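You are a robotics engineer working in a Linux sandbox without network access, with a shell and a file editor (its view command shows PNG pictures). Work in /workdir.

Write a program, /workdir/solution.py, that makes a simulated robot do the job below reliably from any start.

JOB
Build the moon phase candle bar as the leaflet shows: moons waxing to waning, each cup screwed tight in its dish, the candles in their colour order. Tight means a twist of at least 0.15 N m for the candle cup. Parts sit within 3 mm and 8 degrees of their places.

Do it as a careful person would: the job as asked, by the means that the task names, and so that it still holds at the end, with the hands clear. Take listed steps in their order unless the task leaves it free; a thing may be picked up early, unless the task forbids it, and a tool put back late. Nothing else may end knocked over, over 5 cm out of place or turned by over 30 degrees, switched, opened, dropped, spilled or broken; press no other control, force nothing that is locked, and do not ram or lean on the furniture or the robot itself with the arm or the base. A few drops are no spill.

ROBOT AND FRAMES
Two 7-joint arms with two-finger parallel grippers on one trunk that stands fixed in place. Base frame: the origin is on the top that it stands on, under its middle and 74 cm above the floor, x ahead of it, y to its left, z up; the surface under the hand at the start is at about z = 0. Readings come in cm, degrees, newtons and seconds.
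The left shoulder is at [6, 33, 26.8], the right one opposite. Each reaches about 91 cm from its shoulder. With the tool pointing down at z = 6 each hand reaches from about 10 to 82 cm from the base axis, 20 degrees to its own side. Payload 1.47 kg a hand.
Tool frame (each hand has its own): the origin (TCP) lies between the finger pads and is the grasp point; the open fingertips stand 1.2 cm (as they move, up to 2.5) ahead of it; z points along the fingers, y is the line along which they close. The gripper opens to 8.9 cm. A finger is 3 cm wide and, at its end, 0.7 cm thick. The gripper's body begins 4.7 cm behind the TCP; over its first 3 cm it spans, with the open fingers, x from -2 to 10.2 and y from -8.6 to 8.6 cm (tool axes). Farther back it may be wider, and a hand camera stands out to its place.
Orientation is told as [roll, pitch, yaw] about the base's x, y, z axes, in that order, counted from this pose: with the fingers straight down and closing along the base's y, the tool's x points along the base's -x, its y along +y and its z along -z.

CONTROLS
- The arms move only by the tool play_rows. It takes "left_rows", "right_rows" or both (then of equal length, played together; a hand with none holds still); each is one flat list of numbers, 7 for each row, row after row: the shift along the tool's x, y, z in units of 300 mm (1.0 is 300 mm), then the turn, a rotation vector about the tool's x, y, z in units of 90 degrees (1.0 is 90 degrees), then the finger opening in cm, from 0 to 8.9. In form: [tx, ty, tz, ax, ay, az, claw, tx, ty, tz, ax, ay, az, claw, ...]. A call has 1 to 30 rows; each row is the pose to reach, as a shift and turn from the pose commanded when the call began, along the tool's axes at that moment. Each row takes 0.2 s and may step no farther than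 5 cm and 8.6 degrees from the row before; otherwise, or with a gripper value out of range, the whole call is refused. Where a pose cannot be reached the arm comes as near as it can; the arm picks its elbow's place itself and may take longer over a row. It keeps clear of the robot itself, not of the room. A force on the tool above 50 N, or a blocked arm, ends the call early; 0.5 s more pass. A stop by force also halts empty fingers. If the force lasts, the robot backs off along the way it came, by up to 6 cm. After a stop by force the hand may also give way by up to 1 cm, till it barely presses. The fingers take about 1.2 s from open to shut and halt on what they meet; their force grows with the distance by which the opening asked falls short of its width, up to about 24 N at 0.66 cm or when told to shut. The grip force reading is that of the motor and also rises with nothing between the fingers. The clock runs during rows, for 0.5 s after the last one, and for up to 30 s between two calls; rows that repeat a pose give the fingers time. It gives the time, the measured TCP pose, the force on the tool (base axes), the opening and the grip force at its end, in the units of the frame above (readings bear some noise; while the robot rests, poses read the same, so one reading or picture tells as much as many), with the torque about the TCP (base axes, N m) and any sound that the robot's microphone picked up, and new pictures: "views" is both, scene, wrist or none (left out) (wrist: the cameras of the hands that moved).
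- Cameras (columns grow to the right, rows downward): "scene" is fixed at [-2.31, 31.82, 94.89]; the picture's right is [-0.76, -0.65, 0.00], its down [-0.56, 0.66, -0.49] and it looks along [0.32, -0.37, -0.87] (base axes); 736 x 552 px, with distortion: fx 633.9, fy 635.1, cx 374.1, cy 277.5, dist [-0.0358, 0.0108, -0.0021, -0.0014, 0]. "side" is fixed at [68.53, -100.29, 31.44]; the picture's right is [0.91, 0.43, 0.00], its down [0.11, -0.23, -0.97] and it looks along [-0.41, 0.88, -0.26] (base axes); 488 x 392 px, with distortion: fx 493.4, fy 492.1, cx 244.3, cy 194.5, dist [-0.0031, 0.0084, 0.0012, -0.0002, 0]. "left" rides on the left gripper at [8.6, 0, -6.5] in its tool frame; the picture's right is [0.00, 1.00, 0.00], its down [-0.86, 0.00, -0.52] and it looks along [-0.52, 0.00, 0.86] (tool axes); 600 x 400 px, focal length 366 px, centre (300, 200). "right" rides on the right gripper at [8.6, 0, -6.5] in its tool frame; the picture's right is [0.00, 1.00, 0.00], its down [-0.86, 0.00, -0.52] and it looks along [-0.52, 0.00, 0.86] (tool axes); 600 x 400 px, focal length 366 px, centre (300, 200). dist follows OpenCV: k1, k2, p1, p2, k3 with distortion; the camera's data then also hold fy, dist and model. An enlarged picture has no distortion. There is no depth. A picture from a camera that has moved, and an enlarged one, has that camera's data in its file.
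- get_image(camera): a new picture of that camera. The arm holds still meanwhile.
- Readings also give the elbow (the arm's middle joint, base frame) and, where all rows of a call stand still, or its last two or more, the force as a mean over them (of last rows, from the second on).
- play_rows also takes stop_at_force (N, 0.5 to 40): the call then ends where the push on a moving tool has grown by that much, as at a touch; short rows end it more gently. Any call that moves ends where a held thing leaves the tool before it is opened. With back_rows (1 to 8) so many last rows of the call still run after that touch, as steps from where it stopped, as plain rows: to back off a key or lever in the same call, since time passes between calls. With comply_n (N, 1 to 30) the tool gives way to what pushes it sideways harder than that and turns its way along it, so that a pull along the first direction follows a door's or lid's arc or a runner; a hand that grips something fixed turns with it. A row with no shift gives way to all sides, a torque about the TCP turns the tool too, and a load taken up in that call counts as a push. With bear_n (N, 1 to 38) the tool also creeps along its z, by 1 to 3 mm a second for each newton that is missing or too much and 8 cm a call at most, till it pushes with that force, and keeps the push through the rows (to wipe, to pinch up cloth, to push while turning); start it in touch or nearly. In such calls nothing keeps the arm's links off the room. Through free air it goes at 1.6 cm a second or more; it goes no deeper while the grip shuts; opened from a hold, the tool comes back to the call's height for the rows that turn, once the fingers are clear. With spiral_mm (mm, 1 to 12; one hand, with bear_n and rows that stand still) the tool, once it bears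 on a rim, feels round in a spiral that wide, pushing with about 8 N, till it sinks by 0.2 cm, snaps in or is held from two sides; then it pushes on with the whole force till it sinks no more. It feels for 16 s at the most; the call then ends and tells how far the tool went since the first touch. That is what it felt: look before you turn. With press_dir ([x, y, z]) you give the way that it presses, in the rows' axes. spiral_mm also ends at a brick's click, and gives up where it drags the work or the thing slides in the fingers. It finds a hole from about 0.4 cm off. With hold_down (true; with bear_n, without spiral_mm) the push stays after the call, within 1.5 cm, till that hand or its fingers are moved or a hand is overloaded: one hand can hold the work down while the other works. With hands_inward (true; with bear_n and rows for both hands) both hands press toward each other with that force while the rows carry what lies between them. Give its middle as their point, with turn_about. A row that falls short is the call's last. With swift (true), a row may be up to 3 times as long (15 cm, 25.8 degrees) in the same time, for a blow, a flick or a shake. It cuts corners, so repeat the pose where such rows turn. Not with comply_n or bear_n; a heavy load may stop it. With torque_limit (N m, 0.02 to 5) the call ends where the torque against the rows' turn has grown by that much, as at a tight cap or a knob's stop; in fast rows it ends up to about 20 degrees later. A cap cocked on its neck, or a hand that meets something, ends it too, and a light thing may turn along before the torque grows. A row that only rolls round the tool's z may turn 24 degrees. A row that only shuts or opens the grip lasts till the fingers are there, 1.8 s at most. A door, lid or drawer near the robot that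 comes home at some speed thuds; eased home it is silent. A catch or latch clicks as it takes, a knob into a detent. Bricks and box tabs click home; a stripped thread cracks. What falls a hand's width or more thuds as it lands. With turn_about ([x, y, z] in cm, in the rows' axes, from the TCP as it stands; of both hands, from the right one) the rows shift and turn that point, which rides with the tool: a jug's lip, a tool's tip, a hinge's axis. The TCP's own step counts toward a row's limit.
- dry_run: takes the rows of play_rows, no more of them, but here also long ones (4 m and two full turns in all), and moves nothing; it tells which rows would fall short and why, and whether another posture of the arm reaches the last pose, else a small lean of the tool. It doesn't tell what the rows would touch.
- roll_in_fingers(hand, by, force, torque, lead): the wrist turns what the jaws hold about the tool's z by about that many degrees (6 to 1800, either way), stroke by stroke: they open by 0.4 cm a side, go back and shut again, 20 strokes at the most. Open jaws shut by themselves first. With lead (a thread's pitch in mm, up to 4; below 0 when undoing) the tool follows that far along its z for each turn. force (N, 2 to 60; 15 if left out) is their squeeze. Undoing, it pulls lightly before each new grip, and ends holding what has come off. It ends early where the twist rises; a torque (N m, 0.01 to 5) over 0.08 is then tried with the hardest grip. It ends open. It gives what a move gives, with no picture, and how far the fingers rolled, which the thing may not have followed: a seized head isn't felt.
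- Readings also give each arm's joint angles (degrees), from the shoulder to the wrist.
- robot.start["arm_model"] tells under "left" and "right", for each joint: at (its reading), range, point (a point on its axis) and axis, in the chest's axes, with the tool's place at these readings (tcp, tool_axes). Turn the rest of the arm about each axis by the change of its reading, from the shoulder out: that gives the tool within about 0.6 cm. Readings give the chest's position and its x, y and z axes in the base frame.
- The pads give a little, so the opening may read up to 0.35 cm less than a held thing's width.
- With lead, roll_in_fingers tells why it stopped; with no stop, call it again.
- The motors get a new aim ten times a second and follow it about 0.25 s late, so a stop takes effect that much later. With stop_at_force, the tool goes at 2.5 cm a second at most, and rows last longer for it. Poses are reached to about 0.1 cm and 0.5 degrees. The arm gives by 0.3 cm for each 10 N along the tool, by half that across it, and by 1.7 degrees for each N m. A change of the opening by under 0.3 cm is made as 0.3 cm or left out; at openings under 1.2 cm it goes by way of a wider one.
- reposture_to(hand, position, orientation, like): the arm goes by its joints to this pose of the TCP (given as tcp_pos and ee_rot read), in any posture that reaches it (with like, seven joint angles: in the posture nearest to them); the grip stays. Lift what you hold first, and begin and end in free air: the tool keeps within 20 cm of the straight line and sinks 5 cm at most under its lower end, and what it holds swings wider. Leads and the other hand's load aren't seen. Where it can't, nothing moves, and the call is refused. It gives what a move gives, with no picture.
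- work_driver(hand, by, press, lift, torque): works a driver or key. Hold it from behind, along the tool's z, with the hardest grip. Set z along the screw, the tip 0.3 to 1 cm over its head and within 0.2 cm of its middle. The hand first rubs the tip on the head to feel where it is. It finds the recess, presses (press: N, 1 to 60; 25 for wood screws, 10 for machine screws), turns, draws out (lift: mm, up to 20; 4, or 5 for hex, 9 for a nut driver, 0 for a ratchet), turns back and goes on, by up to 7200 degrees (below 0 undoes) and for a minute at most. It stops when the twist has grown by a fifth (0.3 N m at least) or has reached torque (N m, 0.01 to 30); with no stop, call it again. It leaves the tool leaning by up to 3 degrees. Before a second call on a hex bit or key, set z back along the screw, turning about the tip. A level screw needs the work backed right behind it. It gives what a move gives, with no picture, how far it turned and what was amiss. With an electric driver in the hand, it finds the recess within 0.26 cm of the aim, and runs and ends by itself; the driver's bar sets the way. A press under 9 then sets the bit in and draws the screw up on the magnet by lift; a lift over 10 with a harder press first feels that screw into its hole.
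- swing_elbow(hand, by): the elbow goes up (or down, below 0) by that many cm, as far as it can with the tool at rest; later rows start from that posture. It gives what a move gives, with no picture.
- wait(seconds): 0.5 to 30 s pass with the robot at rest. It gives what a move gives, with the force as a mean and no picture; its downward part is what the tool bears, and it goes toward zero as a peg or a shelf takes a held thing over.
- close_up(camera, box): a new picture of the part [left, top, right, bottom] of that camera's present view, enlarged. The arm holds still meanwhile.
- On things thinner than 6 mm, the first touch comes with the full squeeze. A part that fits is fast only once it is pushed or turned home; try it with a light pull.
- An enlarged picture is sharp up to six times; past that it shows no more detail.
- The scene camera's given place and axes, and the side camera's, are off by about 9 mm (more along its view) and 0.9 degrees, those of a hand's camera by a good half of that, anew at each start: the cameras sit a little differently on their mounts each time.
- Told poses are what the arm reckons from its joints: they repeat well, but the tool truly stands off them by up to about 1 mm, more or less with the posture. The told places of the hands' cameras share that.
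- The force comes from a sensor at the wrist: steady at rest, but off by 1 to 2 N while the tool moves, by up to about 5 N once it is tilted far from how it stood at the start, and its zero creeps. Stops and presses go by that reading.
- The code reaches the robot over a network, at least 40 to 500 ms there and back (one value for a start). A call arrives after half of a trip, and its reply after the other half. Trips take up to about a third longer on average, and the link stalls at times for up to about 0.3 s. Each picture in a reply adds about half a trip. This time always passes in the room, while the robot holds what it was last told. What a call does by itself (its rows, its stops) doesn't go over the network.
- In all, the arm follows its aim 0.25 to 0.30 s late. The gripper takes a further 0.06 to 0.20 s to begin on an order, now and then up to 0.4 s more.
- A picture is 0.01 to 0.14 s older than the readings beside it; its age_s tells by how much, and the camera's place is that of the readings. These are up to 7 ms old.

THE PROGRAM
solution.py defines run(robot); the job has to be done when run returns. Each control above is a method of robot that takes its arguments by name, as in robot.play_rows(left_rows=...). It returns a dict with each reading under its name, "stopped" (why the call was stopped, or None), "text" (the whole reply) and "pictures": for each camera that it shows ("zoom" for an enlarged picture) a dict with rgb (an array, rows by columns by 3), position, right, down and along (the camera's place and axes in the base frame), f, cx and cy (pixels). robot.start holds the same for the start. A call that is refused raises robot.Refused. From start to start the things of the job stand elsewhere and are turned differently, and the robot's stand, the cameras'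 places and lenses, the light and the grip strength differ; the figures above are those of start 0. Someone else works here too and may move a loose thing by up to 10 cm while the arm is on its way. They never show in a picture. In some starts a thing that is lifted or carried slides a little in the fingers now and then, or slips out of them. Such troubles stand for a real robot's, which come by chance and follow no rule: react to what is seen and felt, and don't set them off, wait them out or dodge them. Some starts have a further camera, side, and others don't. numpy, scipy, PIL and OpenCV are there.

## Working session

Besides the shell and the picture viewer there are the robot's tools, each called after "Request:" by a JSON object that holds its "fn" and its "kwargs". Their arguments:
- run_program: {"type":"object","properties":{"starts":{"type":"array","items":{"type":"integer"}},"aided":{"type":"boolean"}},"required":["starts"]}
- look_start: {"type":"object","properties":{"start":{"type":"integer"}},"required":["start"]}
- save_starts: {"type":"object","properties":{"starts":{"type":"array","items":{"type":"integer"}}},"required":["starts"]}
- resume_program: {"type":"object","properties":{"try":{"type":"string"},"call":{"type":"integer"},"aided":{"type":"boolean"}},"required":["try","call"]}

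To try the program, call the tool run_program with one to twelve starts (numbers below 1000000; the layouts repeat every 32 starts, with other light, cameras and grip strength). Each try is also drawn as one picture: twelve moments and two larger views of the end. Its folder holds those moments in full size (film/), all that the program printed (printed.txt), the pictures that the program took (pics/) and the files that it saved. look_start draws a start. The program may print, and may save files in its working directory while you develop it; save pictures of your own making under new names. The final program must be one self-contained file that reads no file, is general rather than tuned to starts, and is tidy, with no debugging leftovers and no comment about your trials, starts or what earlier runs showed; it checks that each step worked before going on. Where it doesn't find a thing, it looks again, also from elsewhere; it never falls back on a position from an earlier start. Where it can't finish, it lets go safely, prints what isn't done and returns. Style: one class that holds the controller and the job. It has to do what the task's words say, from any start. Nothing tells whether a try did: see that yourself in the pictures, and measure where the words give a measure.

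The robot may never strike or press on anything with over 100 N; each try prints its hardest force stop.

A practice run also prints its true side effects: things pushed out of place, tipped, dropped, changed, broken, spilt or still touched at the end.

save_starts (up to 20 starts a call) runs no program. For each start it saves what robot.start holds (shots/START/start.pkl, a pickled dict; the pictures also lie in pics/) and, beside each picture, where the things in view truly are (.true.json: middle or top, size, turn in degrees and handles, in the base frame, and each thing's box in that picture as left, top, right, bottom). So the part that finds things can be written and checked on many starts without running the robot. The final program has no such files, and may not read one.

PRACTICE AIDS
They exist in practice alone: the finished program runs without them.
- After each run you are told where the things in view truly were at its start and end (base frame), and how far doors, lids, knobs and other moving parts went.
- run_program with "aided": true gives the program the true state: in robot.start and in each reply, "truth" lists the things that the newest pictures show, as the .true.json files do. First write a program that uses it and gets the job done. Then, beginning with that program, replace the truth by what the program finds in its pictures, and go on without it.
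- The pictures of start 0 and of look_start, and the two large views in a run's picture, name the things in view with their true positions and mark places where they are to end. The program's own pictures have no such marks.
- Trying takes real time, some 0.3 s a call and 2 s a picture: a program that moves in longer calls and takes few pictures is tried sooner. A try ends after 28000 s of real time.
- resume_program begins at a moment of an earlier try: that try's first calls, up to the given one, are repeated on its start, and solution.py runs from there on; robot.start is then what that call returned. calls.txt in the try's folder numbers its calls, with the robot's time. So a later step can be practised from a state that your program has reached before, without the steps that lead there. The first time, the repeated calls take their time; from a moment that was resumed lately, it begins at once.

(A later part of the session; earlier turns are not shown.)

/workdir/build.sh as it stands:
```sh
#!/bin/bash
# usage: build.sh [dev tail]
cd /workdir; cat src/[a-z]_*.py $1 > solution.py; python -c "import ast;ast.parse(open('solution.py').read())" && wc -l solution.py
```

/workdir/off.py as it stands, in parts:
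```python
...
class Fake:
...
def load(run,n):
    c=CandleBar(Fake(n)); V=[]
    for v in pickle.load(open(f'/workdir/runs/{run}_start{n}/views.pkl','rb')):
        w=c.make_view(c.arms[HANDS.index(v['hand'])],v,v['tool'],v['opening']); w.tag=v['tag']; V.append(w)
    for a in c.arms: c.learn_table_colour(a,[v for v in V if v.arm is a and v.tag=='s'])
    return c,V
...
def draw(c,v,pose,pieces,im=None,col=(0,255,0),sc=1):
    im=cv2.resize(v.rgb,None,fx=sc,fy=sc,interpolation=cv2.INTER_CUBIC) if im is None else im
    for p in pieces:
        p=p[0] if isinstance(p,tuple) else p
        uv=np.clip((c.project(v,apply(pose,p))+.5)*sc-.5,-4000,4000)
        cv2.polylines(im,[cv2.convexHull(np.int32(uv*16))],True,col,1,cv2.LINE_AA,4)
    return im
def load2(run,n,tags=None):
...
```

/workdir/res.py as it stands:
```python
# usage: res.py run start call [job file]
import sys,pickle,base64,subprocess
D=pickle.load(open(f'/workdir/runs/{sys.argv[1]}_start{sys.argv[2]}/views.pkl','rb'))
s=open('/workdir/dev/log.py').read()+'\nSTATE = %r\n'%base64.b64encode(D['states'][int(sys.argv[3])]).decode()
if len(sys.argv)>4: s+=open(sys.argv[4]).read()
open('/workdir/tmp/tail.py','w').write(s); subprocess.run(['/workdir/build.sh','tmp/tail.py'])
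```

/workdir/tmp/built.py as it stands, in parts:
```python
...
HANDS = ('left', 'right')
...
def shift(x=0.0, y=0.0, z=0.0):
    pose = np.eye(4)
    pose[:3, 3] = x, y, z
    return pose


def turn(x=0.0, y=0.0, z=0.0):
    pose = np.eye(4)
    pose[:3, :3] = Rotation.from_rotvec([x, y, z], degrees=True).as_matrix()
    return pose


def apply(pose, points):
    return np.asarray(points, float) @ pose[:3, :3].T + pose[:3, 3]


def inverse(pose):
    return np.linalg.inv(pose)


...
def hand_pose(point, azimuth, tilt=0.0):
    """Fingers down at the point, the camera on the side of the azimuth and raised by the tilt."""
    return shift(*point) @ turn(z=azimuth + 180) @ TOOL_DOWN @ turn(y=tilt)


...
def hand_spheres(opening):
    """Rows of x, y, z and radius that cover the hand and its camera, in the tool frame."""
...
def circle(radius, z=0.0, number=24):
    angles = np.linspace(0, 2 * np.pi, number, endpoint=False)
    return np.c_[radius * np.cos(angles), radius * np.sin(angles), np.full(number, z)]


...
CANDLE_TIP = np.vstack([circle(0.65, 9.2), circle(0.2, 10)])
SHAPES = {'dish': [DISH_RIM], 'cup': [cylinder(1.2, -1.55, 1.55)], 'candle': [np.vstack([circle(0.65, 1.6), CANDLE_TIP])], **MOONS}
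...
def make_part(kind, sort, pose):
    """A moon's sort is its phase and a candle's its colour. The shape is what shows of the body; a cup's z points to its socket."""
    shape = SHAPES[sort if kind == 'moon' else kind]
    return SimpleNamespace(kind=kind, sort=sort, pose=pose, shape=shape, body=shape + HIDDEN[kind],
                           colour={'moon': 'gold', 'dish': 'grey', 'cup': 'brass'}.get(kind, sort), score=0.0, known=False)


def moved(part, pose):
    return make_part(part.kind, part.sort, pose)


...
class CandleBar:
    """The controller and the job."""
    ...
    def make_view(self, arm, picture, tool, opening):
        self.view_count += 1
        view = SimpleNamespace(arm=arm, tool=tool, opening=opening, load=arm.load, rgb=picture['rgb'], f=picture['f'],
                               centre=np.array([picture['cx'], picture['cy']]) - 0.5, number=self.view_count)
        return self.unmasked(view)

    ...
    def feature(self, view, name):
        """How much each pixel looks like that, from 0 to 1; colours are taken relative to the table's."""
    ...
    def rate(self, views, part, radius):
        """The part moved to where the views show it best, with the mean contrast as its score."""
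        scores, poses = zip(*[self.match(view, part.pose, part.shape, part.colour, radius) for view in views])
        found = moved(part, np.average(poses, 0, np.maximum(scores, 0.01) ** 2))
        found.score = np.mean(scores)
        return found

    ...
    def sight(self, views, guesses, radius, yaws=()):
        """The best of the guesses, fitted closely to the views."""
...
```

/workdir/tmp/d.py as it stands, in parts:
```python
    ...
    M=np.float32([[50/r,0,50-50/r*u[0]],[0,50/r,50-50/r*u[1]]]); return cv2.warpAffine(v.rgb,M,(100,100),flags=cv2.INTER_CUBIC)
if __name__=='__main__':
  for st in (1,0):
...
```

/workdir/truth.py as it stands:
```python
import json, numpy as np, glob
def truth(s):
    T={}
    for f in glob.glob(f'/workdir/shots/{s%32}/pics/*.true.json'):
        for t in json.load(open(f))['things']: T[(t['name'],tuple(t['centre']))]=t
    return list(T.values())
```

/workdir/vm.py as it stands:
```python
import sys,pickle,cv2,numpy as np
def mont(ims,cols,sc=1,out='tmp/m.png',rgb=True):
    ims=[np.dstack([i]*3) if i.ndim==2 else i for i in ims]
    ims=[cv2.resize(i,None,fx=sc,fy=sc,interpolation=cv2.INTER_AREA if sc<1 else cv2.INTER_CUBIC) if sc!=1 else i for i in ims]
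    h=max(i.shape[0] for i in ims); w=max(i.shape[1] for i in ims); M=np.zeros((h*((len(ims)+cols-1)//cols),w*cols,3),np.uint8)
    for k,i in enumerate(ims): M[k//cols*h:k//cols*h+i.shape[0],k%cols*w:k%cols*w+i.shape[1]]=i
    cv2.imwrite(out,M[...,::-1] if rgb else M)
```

```bash
cd /workdir && python res.py 041 78 458 tmp/probe78.py
```

```text
1612 solution.py
```

Request:
{"fn": "resume_program", "kwargs": {"try": "041_start78", "call": 457}}

```text
start 78: the program ran to its end; ended at 886 s after 50 calls; force stops 0; side effects: none; picture: runs/045_start78/film.png
truly, at the start (base frame, cm): candle bar middle [24.6, -9.8, 1.7], turned -89.0 degrees; crescent moon middle [38.5, 11.6, 4.1], turned -90.0 degrees; half moon middle [41.7, -41.4, 4.1], turned 76.0 degrees; gibbous moon middle [38.5, 22.8, 4.1], turned -90.0 degrees; full moon middle [38.5, 17.8, 4.1], turned -90.0 degrees; gibbous moon middle [43.2, -35.7, 4.1], turned -104.0 degrees; half moon middle [38.5, 7.1, 4.1], turned 90.0 degrees; crescent moon middle [44.9, -28.9, 4.1], turned -104.0 degrees; drip dish middle [54.7, 11.6, 0.6], turned 3.0 degrees; drip dish middle [26.3, 28.1, 0.6], turned -84.0 degrees; drip dish middle [7.7, -9.4, 0.6], turned -59.0 degrees; drip dish middle [8.7, -23.2, 0.6], turned 138.0 degrees; chime candle middle [36.1, -11.3, 5.6], turned -94.0 degrees; chime candle middle [36.4, -6.1, 5.6], turned -94.0 degrees; chime candle middle [35.7, -16.4, 5.6], turned -94.0 degrees; chime candle middle [36.8, -0.9, 5.6], turned -94.0 degrees
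truly, at the end (base frame, cm): candle bar middle [24.7, -9.9, 1.7], turned -89.0 degrees; crescent moon middle [28.2, 7.0, 4.3], turned -90.0 degrees; half moon middle [28.4, -20.9, 4.3], turned 90.0 degrees; gibbous moon middle [28.3, -4.6, 4.3], turned -90.0 degrees; full moon middle [28.3, -9.8, 4.3], turned -90.0 degrees; gibbous moon middle [28.4, -15.1, 4.3], turned 91.0 degrees; half moon middle [28.2, 1.2, 4.3], turned -90.0 degrees; crescent moon middle [28.4, -26.7, 4.3], turned 90.0 degrees; drip dish middle [22.3, -4.9, 2.7], turned -72.0 degrees; drip dish middle [22.2, 5.2, 2.7], turned -148.0 degrees; drip dish middle [22.4, -14.9, 2.8], turned 136.0 degrees; drip dish middle [22.4, -24.8, 2.8], turned -176.0 degrees; chime candle middle [36.1, -11.3, 5.6], turned -94.0 degrees; chime candle middle [36.4, -6.1, 5.6], turned -94.0 degrees; chime candle middle [35.7, -16.4, 5.6], turned -94.0 degrees; chime candle middle [36.8, -0.9, 5.6], turned -94.0 degrees
at 180 [-0.71  0.   -0.71] [-0.71  0.    0.71] [  38.   33.  -48.  116. -167.  -87.  -21.]
-90 ['z3: None', "z6: r9.1 robot's body 0.4/0.0", 'z12: None']
-45 ["z3: r9.3 robot's body 0.4/0.0", "z6: r10.3 robot's body 0.4/0.0", "z12: r9.5 robot's body 0.4/0.0"]
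-20 ["z3: r9.7 robot's body 0.3/0.0", "z6: r10.5 robot's body 0.5/0.0", "z12: r9.5 robot's body 0.4/0.0"]
0 ["z3: r9.5 robot's body 0.5/0.0", "z6: r10.5 robot's body 0.5/0.0", "z12: r9.5 robot's body 0.4/0.0"]
20 ["z3: r9.7 robot's body 0.3/0.0", "z6: r10.5 robot's body 0.5/0.0", "z12: r9.5 robot's body 0.3/0.0"]
45 ["z3: r9.3 robot's body 0.4/0.0", "z6: r10.3 robot's body 0.4/0.0", "z12: r9.1 robot's body 0.4/0.0"]
90 ["z3: r14.5 robot's body 0.6/0.0", "z6: r9.3 robot's body 0.4/0.0", 'z12: None']
at 0 [-0.71  0.   -0.71] [ 0.71 -0.   -0.71] [  4.  -5.  -3. 134.  -0.  96.   0.]
-90 ['z3: None', "z6: r9.1 robot's body 0.4/0.0", 'z12: None']
-45 ["z3: r9.3 robot's body 0.4/0.0", "z6: r10.3 robot's body 0.4/0.0", "z12: r9.5 robot's body 0.3/0.0"]
-20 ["z3: r9.7 robot's body 0.3/0.0", "z6: r10.5 robot's body 0.5/0.0", "z12: r9.5 robot's body 0.4/0.0"]
0 ["z3: r9.5 robot's body 0.5/0.0", "z6: r10.5 robot's body 0.4/0.0", "z12: r9.5 robot's body 0.4/0.0"]
20 ["z3: r9.7 robot's body 0.3/0.0", "z6: r10.5 robot's body 0.5/0.0", "z12: r9.3 robot's body 0.5/0.0"]
45 ["z3: r9.3 robot's body 0.4/0.0", "z6: r10.3 robot's body 0.4/0.0", "z12: r9.1 robot's body 0.4/0.0"]
90 ["z3: row2 robot's body 0.6/1.0", "z6: row2 robot's body 0.6/1.0", 'z12: None']
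done 13 calls 508 t 884.4 real 96 cpu 2 MB 176
```

```bash
cd /workdir && cat > tmp/fitbody.py <<'EOF'
exec(open('/workdir/off.py').read())
S=shift(5.983,-33.0)
P=np.array([[-0.19,.95,-.26,18.08],[.54,.32,.78,-42.25],[.82,0,-.57,6.72],[0,0,0,1]])
u,_,vt=np.linalg.svd(P[:3,:3]); P[:3,:3]=u@vt
D=[]
for w,dy,row in ((3.5,-2,14),(3.5,-1,16),(3.5,0,19),(3.5,.5,21),(1.5,-1,19),(7,-1,15),(7,0,17),(7,.5,18),(7,1,19),(7,2,22)):
    D.append((w,P@shift(y=dy,z=.3*(row-1.5))))
for dz,row in ((1,19),(2,19),(4,19),(6,21),(10,25)): D.append((3.5,shift(z=dz)@P@shift(z=.3*(row-1.5))))
R0=hand_pose([0,0,0],180,45)
for az,z,r in ((-90,6,9.1),(90,6,9.3),(-45,3,9.3),(-45,6,10.3),(-45,12,9.5),(-20,3,9.7),(-20,6,10.5),(-20,12,9.5),(0,3,9.5),(0,6,10.5),(0,12,9.5),(45,3,9.3),(45,6,10.3),(45,12,9.1)):
    D.append((3.5,S@turn(z=az)@shift(r+.1,0,z)@R0))
def pts(w): return hand_spheres(w)
def dist(x,w,T):
    h=pts(w); p=apply(inverse(S)@T,h[:,:3]); 
    return (np.linalg.norm(p-[x[0],0,x[1]],axis=1)-h[:,3]).min()
low=[d for d in D if d[1][2,3]<10]
r=least_squares(lambda x:[dist(x,*d)-x[2] for d in low],[1,5,7]); print(r.x)
for d in D: print(d[0],(inverse(S)@d[1])[:3,3],'%.2f'%(dist(r.x,*d)-r.x[2]), 'cyl %.2f'%(np.linalg.norm(apply(inverse(S)@d[1],pts(d[0])[:,:3])[:,:2],axis=1)-pts(d[0])[:,3]).min())
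for w,dy in ((3.5,1),(1.5,0),(7,4)): print(w,dy,min(dist(r.x,w,P@shift(y=dy,z=z))-r.x[2] for z in np.arange(0,8.8,.3)))
EOF
python tmp/fitbody.py; grep -h "cannot get down" runs/0{32,33,34,35,36,37,38,39,40,41}_start*/log.txt 2>/dev/null | grep BLOCKED | wc -l; for f in runs/0{32,36,41}_start*/log.txt; do n=$(grep BLOCKED $f | grep -c "cannot get down"); [ $n -gt 0 ] && echo $f $n $(grep BLOCKED $f | grep "cannot get down" | awk '{print $3}' | sort | uniq -c | tr '\n' ' '); done
```

```text
[1.82 6.14 6.57]
3.5 [ 9.22 -6.97  4.57] 0.10 cyl 7.74
3.5 [10.02 -6.18  4.23] 0.19 cyl 7.91
3.5 [10.73 -5.16  3.72] 0.31 cyl 8.07
3.5 [11.04 -4.54  3.38] 0.32 cyl 8.08
1.5 [ 9.78 -5.48  3.72] 0.28 cyl 8.03
7 [10.09 -6.42  4.4 ] 0.06 cyl 7.59
7 [10.88 -5.63  4.06] 0.01 cyl 7.65
7 [11.28 -5.24  3.9 ] 0.06 cyl 7.75
7 [11.68 -4.84  3.73] 0.16 cyl 7.88
7 [12.39 -3.82  3.22] 0.30 cyl 8.07
3.5 [10.73 -5.16  4.72] 0.05 cyl 8.07
3.5 [10.73 -5.16  5.72] -0.11 cyl 8.07
3.5 [10.73 -5.16  7.72] 0.01 cyl 8.07
3.5 [10.57 -4.7   9.38] 0.22 cyl 7.73
3.5 [10.26 -3.76 12.69] 1.11 cyl 7.04
3.5 [ 0.  -9.2  6. ] -0.20 cyl 6.43
3.5 [0.  9.4 6. ] -0.01 cyl 6.63
3.5 [ 6.65 -6.65  3.  ] -0.11 cyl 6.63
3.5 [ 7.35 -7.35  6.  ] -0.28 cyl 7.63
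3.5 [ 6.79 -6.79 12.  ] 0.93 cyl 6.83
3.5 [ 9.21 -3.35  3.  ] -0.05 cyl 7.03
3.5 [ 9.96 -3.63  6.  ] -0.41 cyl 7.83
3.5 [ 9.02 -3.28 12.  ] 0.70 cyl 6.83
3.5 [9.6 0.  3. ] -0.16 cyl 6.83
3.5 [10.6  0.   6. ] -0.38 cyl 7.83
3.5 [ 9.6  0.  12. ] 0.75 cyl 6.83
3.5 [6.65 6.65 3.  ] -0.11 cyl 6.63
3.5 [7.35 7.35 6.  ] -0.28 cyl 7.63
3.5 [ 6.51  6.51 12.  ] 0.65 cyl 6.43
3.5 1 0.01876693949893049
1.5 0 0.018330934913915797
7 4 0.9607733559700495
62
runs/032_start33/log.txt 3 3 cup3
runs/032_start37/log.txt 2 2 dish0
runs/036_start67/log.txt 1 1 dish1
runs/036_start75/log.txt 2 2 cup3
runs/041_start69/log.txt 2 2 dish0
runs/041_start78/log.txt 48 48 cup2
runs/041_start83/log.txt 1 1 dish2
runs/041_start85/log.txt 2 2 dish0
```

```bash
cd /workdir && cat > tmp/cerr.py <<'EOF'
exec(open('/workdir/off.py').read())
for d in sorted(glob.glob('/workdir/runs/0[34]*_start*')):
    run,n=os.path.basename(d).split('_start')
    if run not in ('032','036','041'): continue
    D=pickle.load(open(d+'/views.pkl','rb')); out=[]
    for v in D['views']:
        f=v.get('found')
        if v['tag']=='take' and isinstance(f,tuple) and f[0]=='candle' and v['truth']:
            T=[t for t in v['truth'] if 'candle' in t['name'] and 'bar' not in t['name']]
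            t=min(T,key=lambda t:np.linalg.norm(np.array(t['centre'][:2])-f[2][:2,3]))
            e=f[2][:3,3]-[*t['centre'][:2],0.6]; et=v['tool'][:3,:3].T@e
            p=min([p for p in v['parts'] if p[0]=='candle'],key=lambda p:np.linalg.norm(p[2][:2,3]-t['centre'][:2]))
            ep=v['tool'][:3,:3].T@(p[2][:3,3]-[*t['centre'][:2],0.6])
            out.append('%s %.2f,%.2f (%.2f,%.2f)'%(f[1][0],et[0],et[1],ep[0],ep[1]))
    print(run,n,' | '.join(out))
EOF
python tmp/cerr.py; cat > tmp/v85.py <<'EOF'
exec(open('/workdir/off.py').read())
c,V=load2('041',85,('take','fit'))
vs=[v for v in V if v.step=='candle2']
ims=[]
for v in vs[:3]:
    im=cv2.resize(v.rgb,None,fx=1,fy=1)
    if isinstance(v.found,tuple): im=draw(c,v,v.found[2],SHAPES['candle'],im)
    ims.append(im)
cv2.imwrite('tmp/v.png',np.vstack([np.hstack(ims[:2]),np.hstack([ims[2],np.uint8(255*np.dstack([c.feature(vs[0],'red')]*3))])])[...,::-1])
EOF
python tmp/v85.py
```

```text
032 32 g -0.02,-0.05 (0.02,-0.09) | y -0.03,0.04 (-0.04,-0.12) | r -0.15,-0.06 (0.10,0.18) | b -0.16,-0.20 (0.10,-0.08)
032 33 g -0.05,-0.12 (0.04,-0.05) | y -0.03,0.03 (0.08,0.01) | r 0.02,-0.16 (0.06,-0.14) | b 0.03,0.06 (0.11,-0.10)
032 34 g 0.12,0.07 (0.07,-0.05) | y 0.12,0.07 (0.11,-0.02) | r 0.08,-0.01 (0.03,0.00) | b 0.07,-0.06 (0.11,-0.12)
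032 35 g 0.02,0.12 (0.15,0.08) | r -0.07,-0.10 (0.04,-0.10) | b 0.04,-0.03 (0.07,-0.18)
032 36 g 0.02,-0.07 (-0.03,-0.12) | y -0.03,-0.02 (-0.01,0.05) | r -0.10,-0.07 (0.03,-0.05) | b -0.04,-0.00 (0.05,0.02)
032 37 g -0.04,0.14 (-0.04,0.15) | y -0.05,-0.02 (0.05,-0.01) | r 0.04,0.02 (0.03,-0.01) | b -0.12,0.05 (0.14,0.05)
032 38 g 0.07,0.10 (0.09,0.00) | y 0.01,0.01 (0.06,-0.11) | r -0.02,-0.02 (-0.04,-0.10) | b -0.19,-0.08 (0.09,0.09)
032 39 g 0.06,-0.01 (0.06,-0.03) | y 0.01,0.05 (0.02,-0.01) | r 0.04,-0.12 (0.01,-0.05) | b -0.08,-0.03 (0.05,-0.03)
032 40 g -0.01,0.03 (0.01,-0.03) | y -0.02,0.02 (0.11,-0.06) | r 0.03,0.05 (0.11,-0.01) | b -0.04,-0.05 (-0.13,-0.04)
032 41 g -0.00,0.02 (0.03,-0.03) | y -0.00,-0.23 (-0.00,-0.03) | r -0.14,-0.08 (0.02,0.06) | b -0.14,-0.10 (0.10,0.13)
036 67 g 0.14,0.18 (-0.13,-0.08) | y 0.07,0.21 (0.09,-0.10) | r 0.12,0.21 (-0.37,-0.07) | b 0.07,0.10 (-0.14,-0.43)
036 74 g 0.02,0.04 (-0.06,-0.01) | y 0.09,0.05 (0.00,-0.01) | r -0.04,0.07 (-0.01,0.04) | b -0.11,-0.02 (-0.04,-0.02)
036 75 g -0.05,0.07 (0.03,0.02) | y -0.05,0.12 (-0.00,-0.07) | r -0.51,0.12 (-0.08,-0.01) | b -0.05,-0.02 (0.12,0.01)
036 76 g -0.02,-0.01 (0.11,0.12) | y -0.04,-0.15 (-0.01,-0.05) | r -0.03,-0.01 (0.19,0.01) | b -0.16,-0.01 (0.15,-0.02)
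036 77 g -0.01,0.05 (0.02,0.00) | y -0.12,0.02 (-0.10,0.00) | r -0.08,-0.03 (-0.11,0.01) | b -0.11,0.01 (-0.06,-0.01)
036 78 
036 79 g -0.02,0.03 (-0.02,0.11) | y -0.07,0.09 (-0.03,0.12) | r -0.01,0.10 (0.02,-0.10) | b -0.20,0.04 (0.16,0.13)
036 80 g -0.06,0.09 (-0.06,-0.00) | y 0.10,-0.13 (0.11,0.01) | r -0.04,-0.12 (0.02,0.03) | b 0.01,-0.06 (0.13,-0.05)
036 81 g 0.06,0.15 (-0.00,0.11) | y 0.02,0.11 (0.01,-0.03) | r -0.01,-0.03 (-0.07,-0.02) | b -0.16,0.01 (0.07,0.06)
036 82 g 0.04,0.02 (-0.03,-0.03) | y -0.11,0.04 (-0.05,-0.05) | r -0.21,-0.12 (-0.07,-0.04) | b -0.04,-0.10 (0.14,-0.08)
041 64 g -0.05,-0.05 (-0.06,-0.04) | y -0.08,0.03 (-0.08,-0.08) | r -0.05,0.00 (0.10,0.11) | b -0.24,0.03 (0.02,0.04)
041 65 g -0.02,0.04 (0.10,0.10) | y -0.08,-0.07 (0.02,0.08) | r -0.16,0.09 (0.28,0.03) | b -0.11,-0.11 (0.21,0.06)
041 66 g -0.02,0.04 (-0.15,0.21) | y -0.00,0.13 (-0.05,0.07) | r -0.08,-0.03 (0.01,0.21) | b 0.01,0.16 (0.33,0.17)
041 68 g 0.06,-0.06 (0.08,-0.11) | y -0.10,-0.13 (0.05,-0.17) | r 0.01,-0.18 (-0.01,-0.07) | b 0.03,-0.12 (-0.02,-0.24)
041 69 g 0.16,0.25 (0.12,0.12) | y 0.20,0.13 (0.18,-0.09) | r 0.15,0.13 (0.21,-0.21) | b 0.05,-0.06 (0.20,-0.17)
041 78 g -0.00,-0.07 (0.04,-0.06) | y -0.06,0.02 (0.02,-0.07) | b -0.18,-0.08 (0.05,0.02)
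041 83 g 0.01,0.07 (-0.05,-0.01) | y -0.00,0.03 (0.02,-0.11) | r -0.10,-0.10 (-0.11,-0.01) | b -0.13,-0.05 (-0.01,0.06)
041 84 g 0.02,0.03 (-0.02,0.09) | y 0.03,-0.02 (-0.03,-0.01) | r -0.06,-0.05 (-0.03,0.01) | b -0.25,-0.03 (0.07,0.08)
041 85 g -0.00,-0.20 (0.00,-0.08) | y -0.06,-0.15 (-0.12,-0.08) | r -0.55,-0.13 (0.01,0.05) | b -0.09,-0.11 (-0.03,0.03)
041 99 g 0.00,0.13 (0.03,0.02) | y 0.04,0.09 (0.06,-0.03) | r -0.05,-0.09 (-0.11,-0.07) | b -0.13,-0.12 (0.02,-0.11)
```

View /workdir/tmp/v.png

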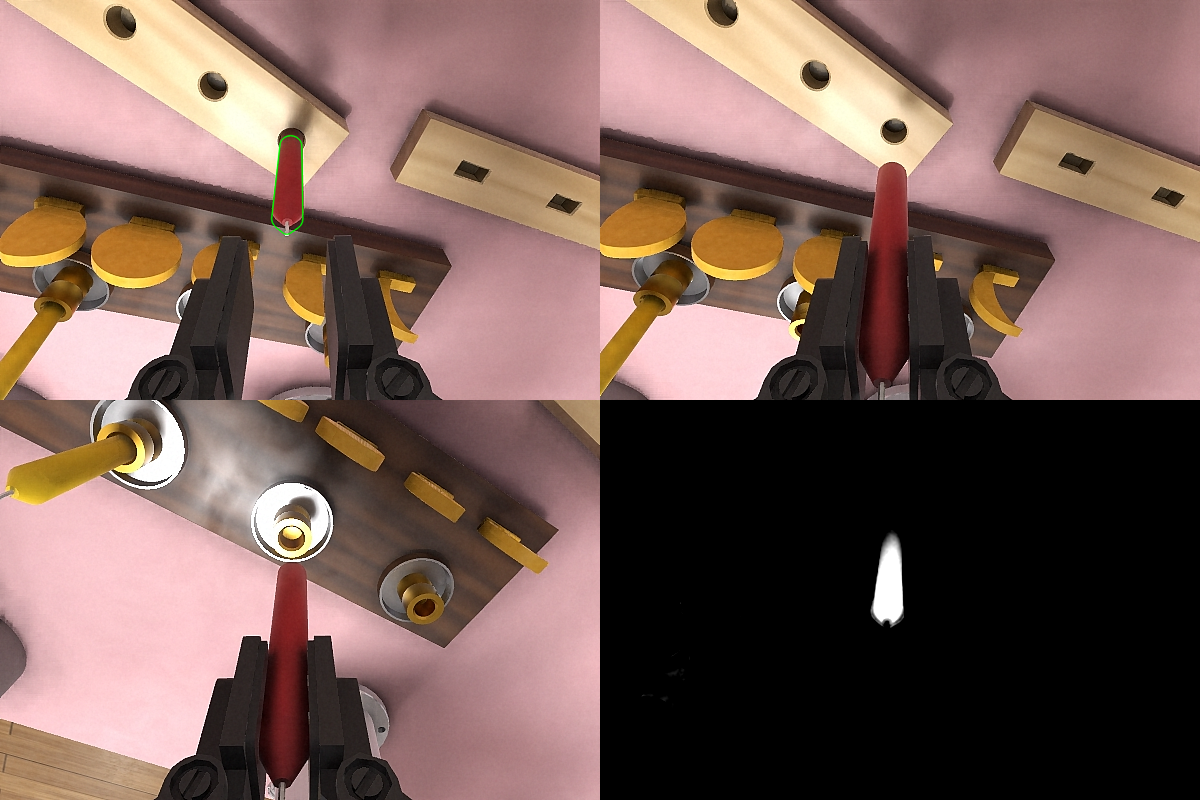

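```bash
cd /workdir && cat > tmp/cget.py <<'EOF'
exec(open('/workdir/off.py').read())
out=[]
for d in sorted(glob.glob('/workdir/runs/0[34]*_start*')):
    run,n=os.path.basename(d).split('_start')
    if run not in ('032','036','041'): continue
    D=pickle.load(open(d+'/views.pkl','rb'))
    vs=[]
    for i,v in enumerate(D['views']):
        if v['step'] and v['step'].startswith('candle') and v['tag'] in ('take','fit'): vs.append(v)
    out.append((run,int(n),dict(D,views=vs,states=None)))
pickle.dump(out,open('/workdir/tmp/candles.pkl','wb'))
EOF
python tmp/cget.py; cat > tmp/cfit.py <<'EOF'
exec(open('/workdir/off.py').read())
A=pickle.load(open('/workdir/tmp/candles.pkl','rb')); S=[]
for run,n,D in A:
    c=CandleBar(Fake(0))
    for a,m,col in zip(c.arms,D['mounts'],D['colours']): a.mount,a.table_colour=m,col
    for v in D['views']:
        f=v.get('found')
        if v['tag']=='take' and isinstance(f,tuple) and v['truth']:
            w=c.make_view(c.arms[HANDS.index(v['hand'])],dict(v,rgb=cv2.imdecode(v['rgb'],1)),v['tool'],v['opening'])
            T=[t for t in v['truth'] if 'candle' in t['name'] and 'bar' not in t['name']]
            t=min(T,key=lambda t:np.linalg.norm(np.array(t['centre'][:2])-f[2][:2,3]))
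            p=min([p for p in v['parts'] if p[0]=='candle'],key=lambda p:np.linalg.norm(p[2][:2,3]-t['centre'][:2]))
            S.append((run,n,c,w,make_part(*p),np.array([*t['centre'][:2],0.6]),t))
def ev(name,fn):
    E={}
    for run,n,c,w,p,t,_ in S:
        c.features={}
        e=w.tool[:3,:3].T@(fn(c,w,p)[:3,3]-t); E.setdefault(p.sort,[]).append(e[:2])
    print(name,' | '.join('%s x %.2f±%.2f [%.2f %.2f] y±%.2f'%(k[0],np.mean(v,0)[0],np.std(v,0)[0],np.min(v,0)[0],np.max(v,0)[0],np.std(v,0)[1]) for k,v in E.items()))
if __name__=='__main__':
    print(S[0][-1]); print(sorted(set(round(s[-1].get('tilt',0),1) for s in S)))
    ev('stock',lambda c,w,p:p.pose)
    ev('now',lambda c,w,p:c.sight([w],[p],1.5).pose)
    for low in (3,5,7):
        def f(c,w,p):
            SHAPES['candle']=[np.vstack([circle(0.65, low), CANDLE_TIP])]; q=moved(p,p.pose)
            q=c.rate([w],q,1.5); return q.pose
        ev('match low %d'%low,f)
        def g(c,w,p):
            SHAPES['candle']=[np.vstack([circle(0.65, low), CANDLE_TIP])]; q=moved(p,p.pose)
            return c.sight([w],[q],1.5).pose
        ev('sight low %d'%low,g)
EOF
python tmp/cfit.py
```

```text
{'name': 'chime candle', 'centre': [39.8, -18.8, 5.6], 'size': [1.3, 1.3, 10.0], 'yaw': -92.0, 'tilt': 0, 'foot_top_z': [0.6, 10.6]}
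[0]
stock g x 0.01±0.07 [-0.15 0.15] y±0.08 | y x 0.02±0.07 [-0.12 0.18] y±0.06 | r x 0.01±0.12 [-0.37 0.28] y±0.09 | b x 0.07±0.10 [-0.14 0.33] y±0.12
now g x 0.02±0.06 [-0.06 0.16] y±0.09 | y x -0.01±0.07 [-0.12 0.20] y±0.10 | r x -0.07±0.15 [-0.55 0.15] y±0.09 | b x -0.08±0.09 [-0.25 0.07] y±0.07
match low 3 g x 0.06±0.06 [-0.04 0.24] y±0.08 | y x 0.09±0.07 [-0.03 0.29] y±0.09 | r x 0.05±0.11 [-0.24 0.26] y±0.06 | b x -0.02±0.10 [-0.17 0.20] y±0.06
sight low 3 g x 0.03±0.07 [-0.05 0.25] y±0.10 | y x 0.05±0.08 [-0.07 0.27] y±0.10 | r x 0.01±0.10 [-0.28 0.28] y±0.09 | b x -0.06±0.10 [-0.27 0.08] y±0.07
match low 5 g x 0.09±0.05 [-0.01 0.23] y±0.08 | y x 0.10±0.07 [-0.03 0.28] y±0.09 | r x 0.09±0.09 [-0.18 0.31] y±0.05 | b x -0.02±0.09 [-0.20 0.20] y±0.06
sight low 5 g x 0.04±0.06 [-0.05 0.21] y±0.09 | y x 0.07±0.08 [-0.08 0.26] y±0.10 | r x 0.03±0.08 [-0.20 0.28] y±0.08 | b x -0.06±0.10 [-0.25 0.10] y±0.06
match low 7 g x 0.09±0.05 [-0.01 0.22] y±0.08 | y x 0.10±0.07 [-0.00 0.28] y±0.08 | r x 0.09±0.10 [-0.18 0.31] y±0.06 | b x -0.01±0.10 [-0.16 0.27] y±0.06
sight low 7 g x 0.05±0.06 [-0.04 0.21] y±0.08 | y x 0.06±0.07 [-0.07 0.26] y±0.09 | r x 0.05±0.08 [-0.19 0.23] y±0.06 | b x -0.05±0.09 [-0.22 0.11] y±0.06
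```

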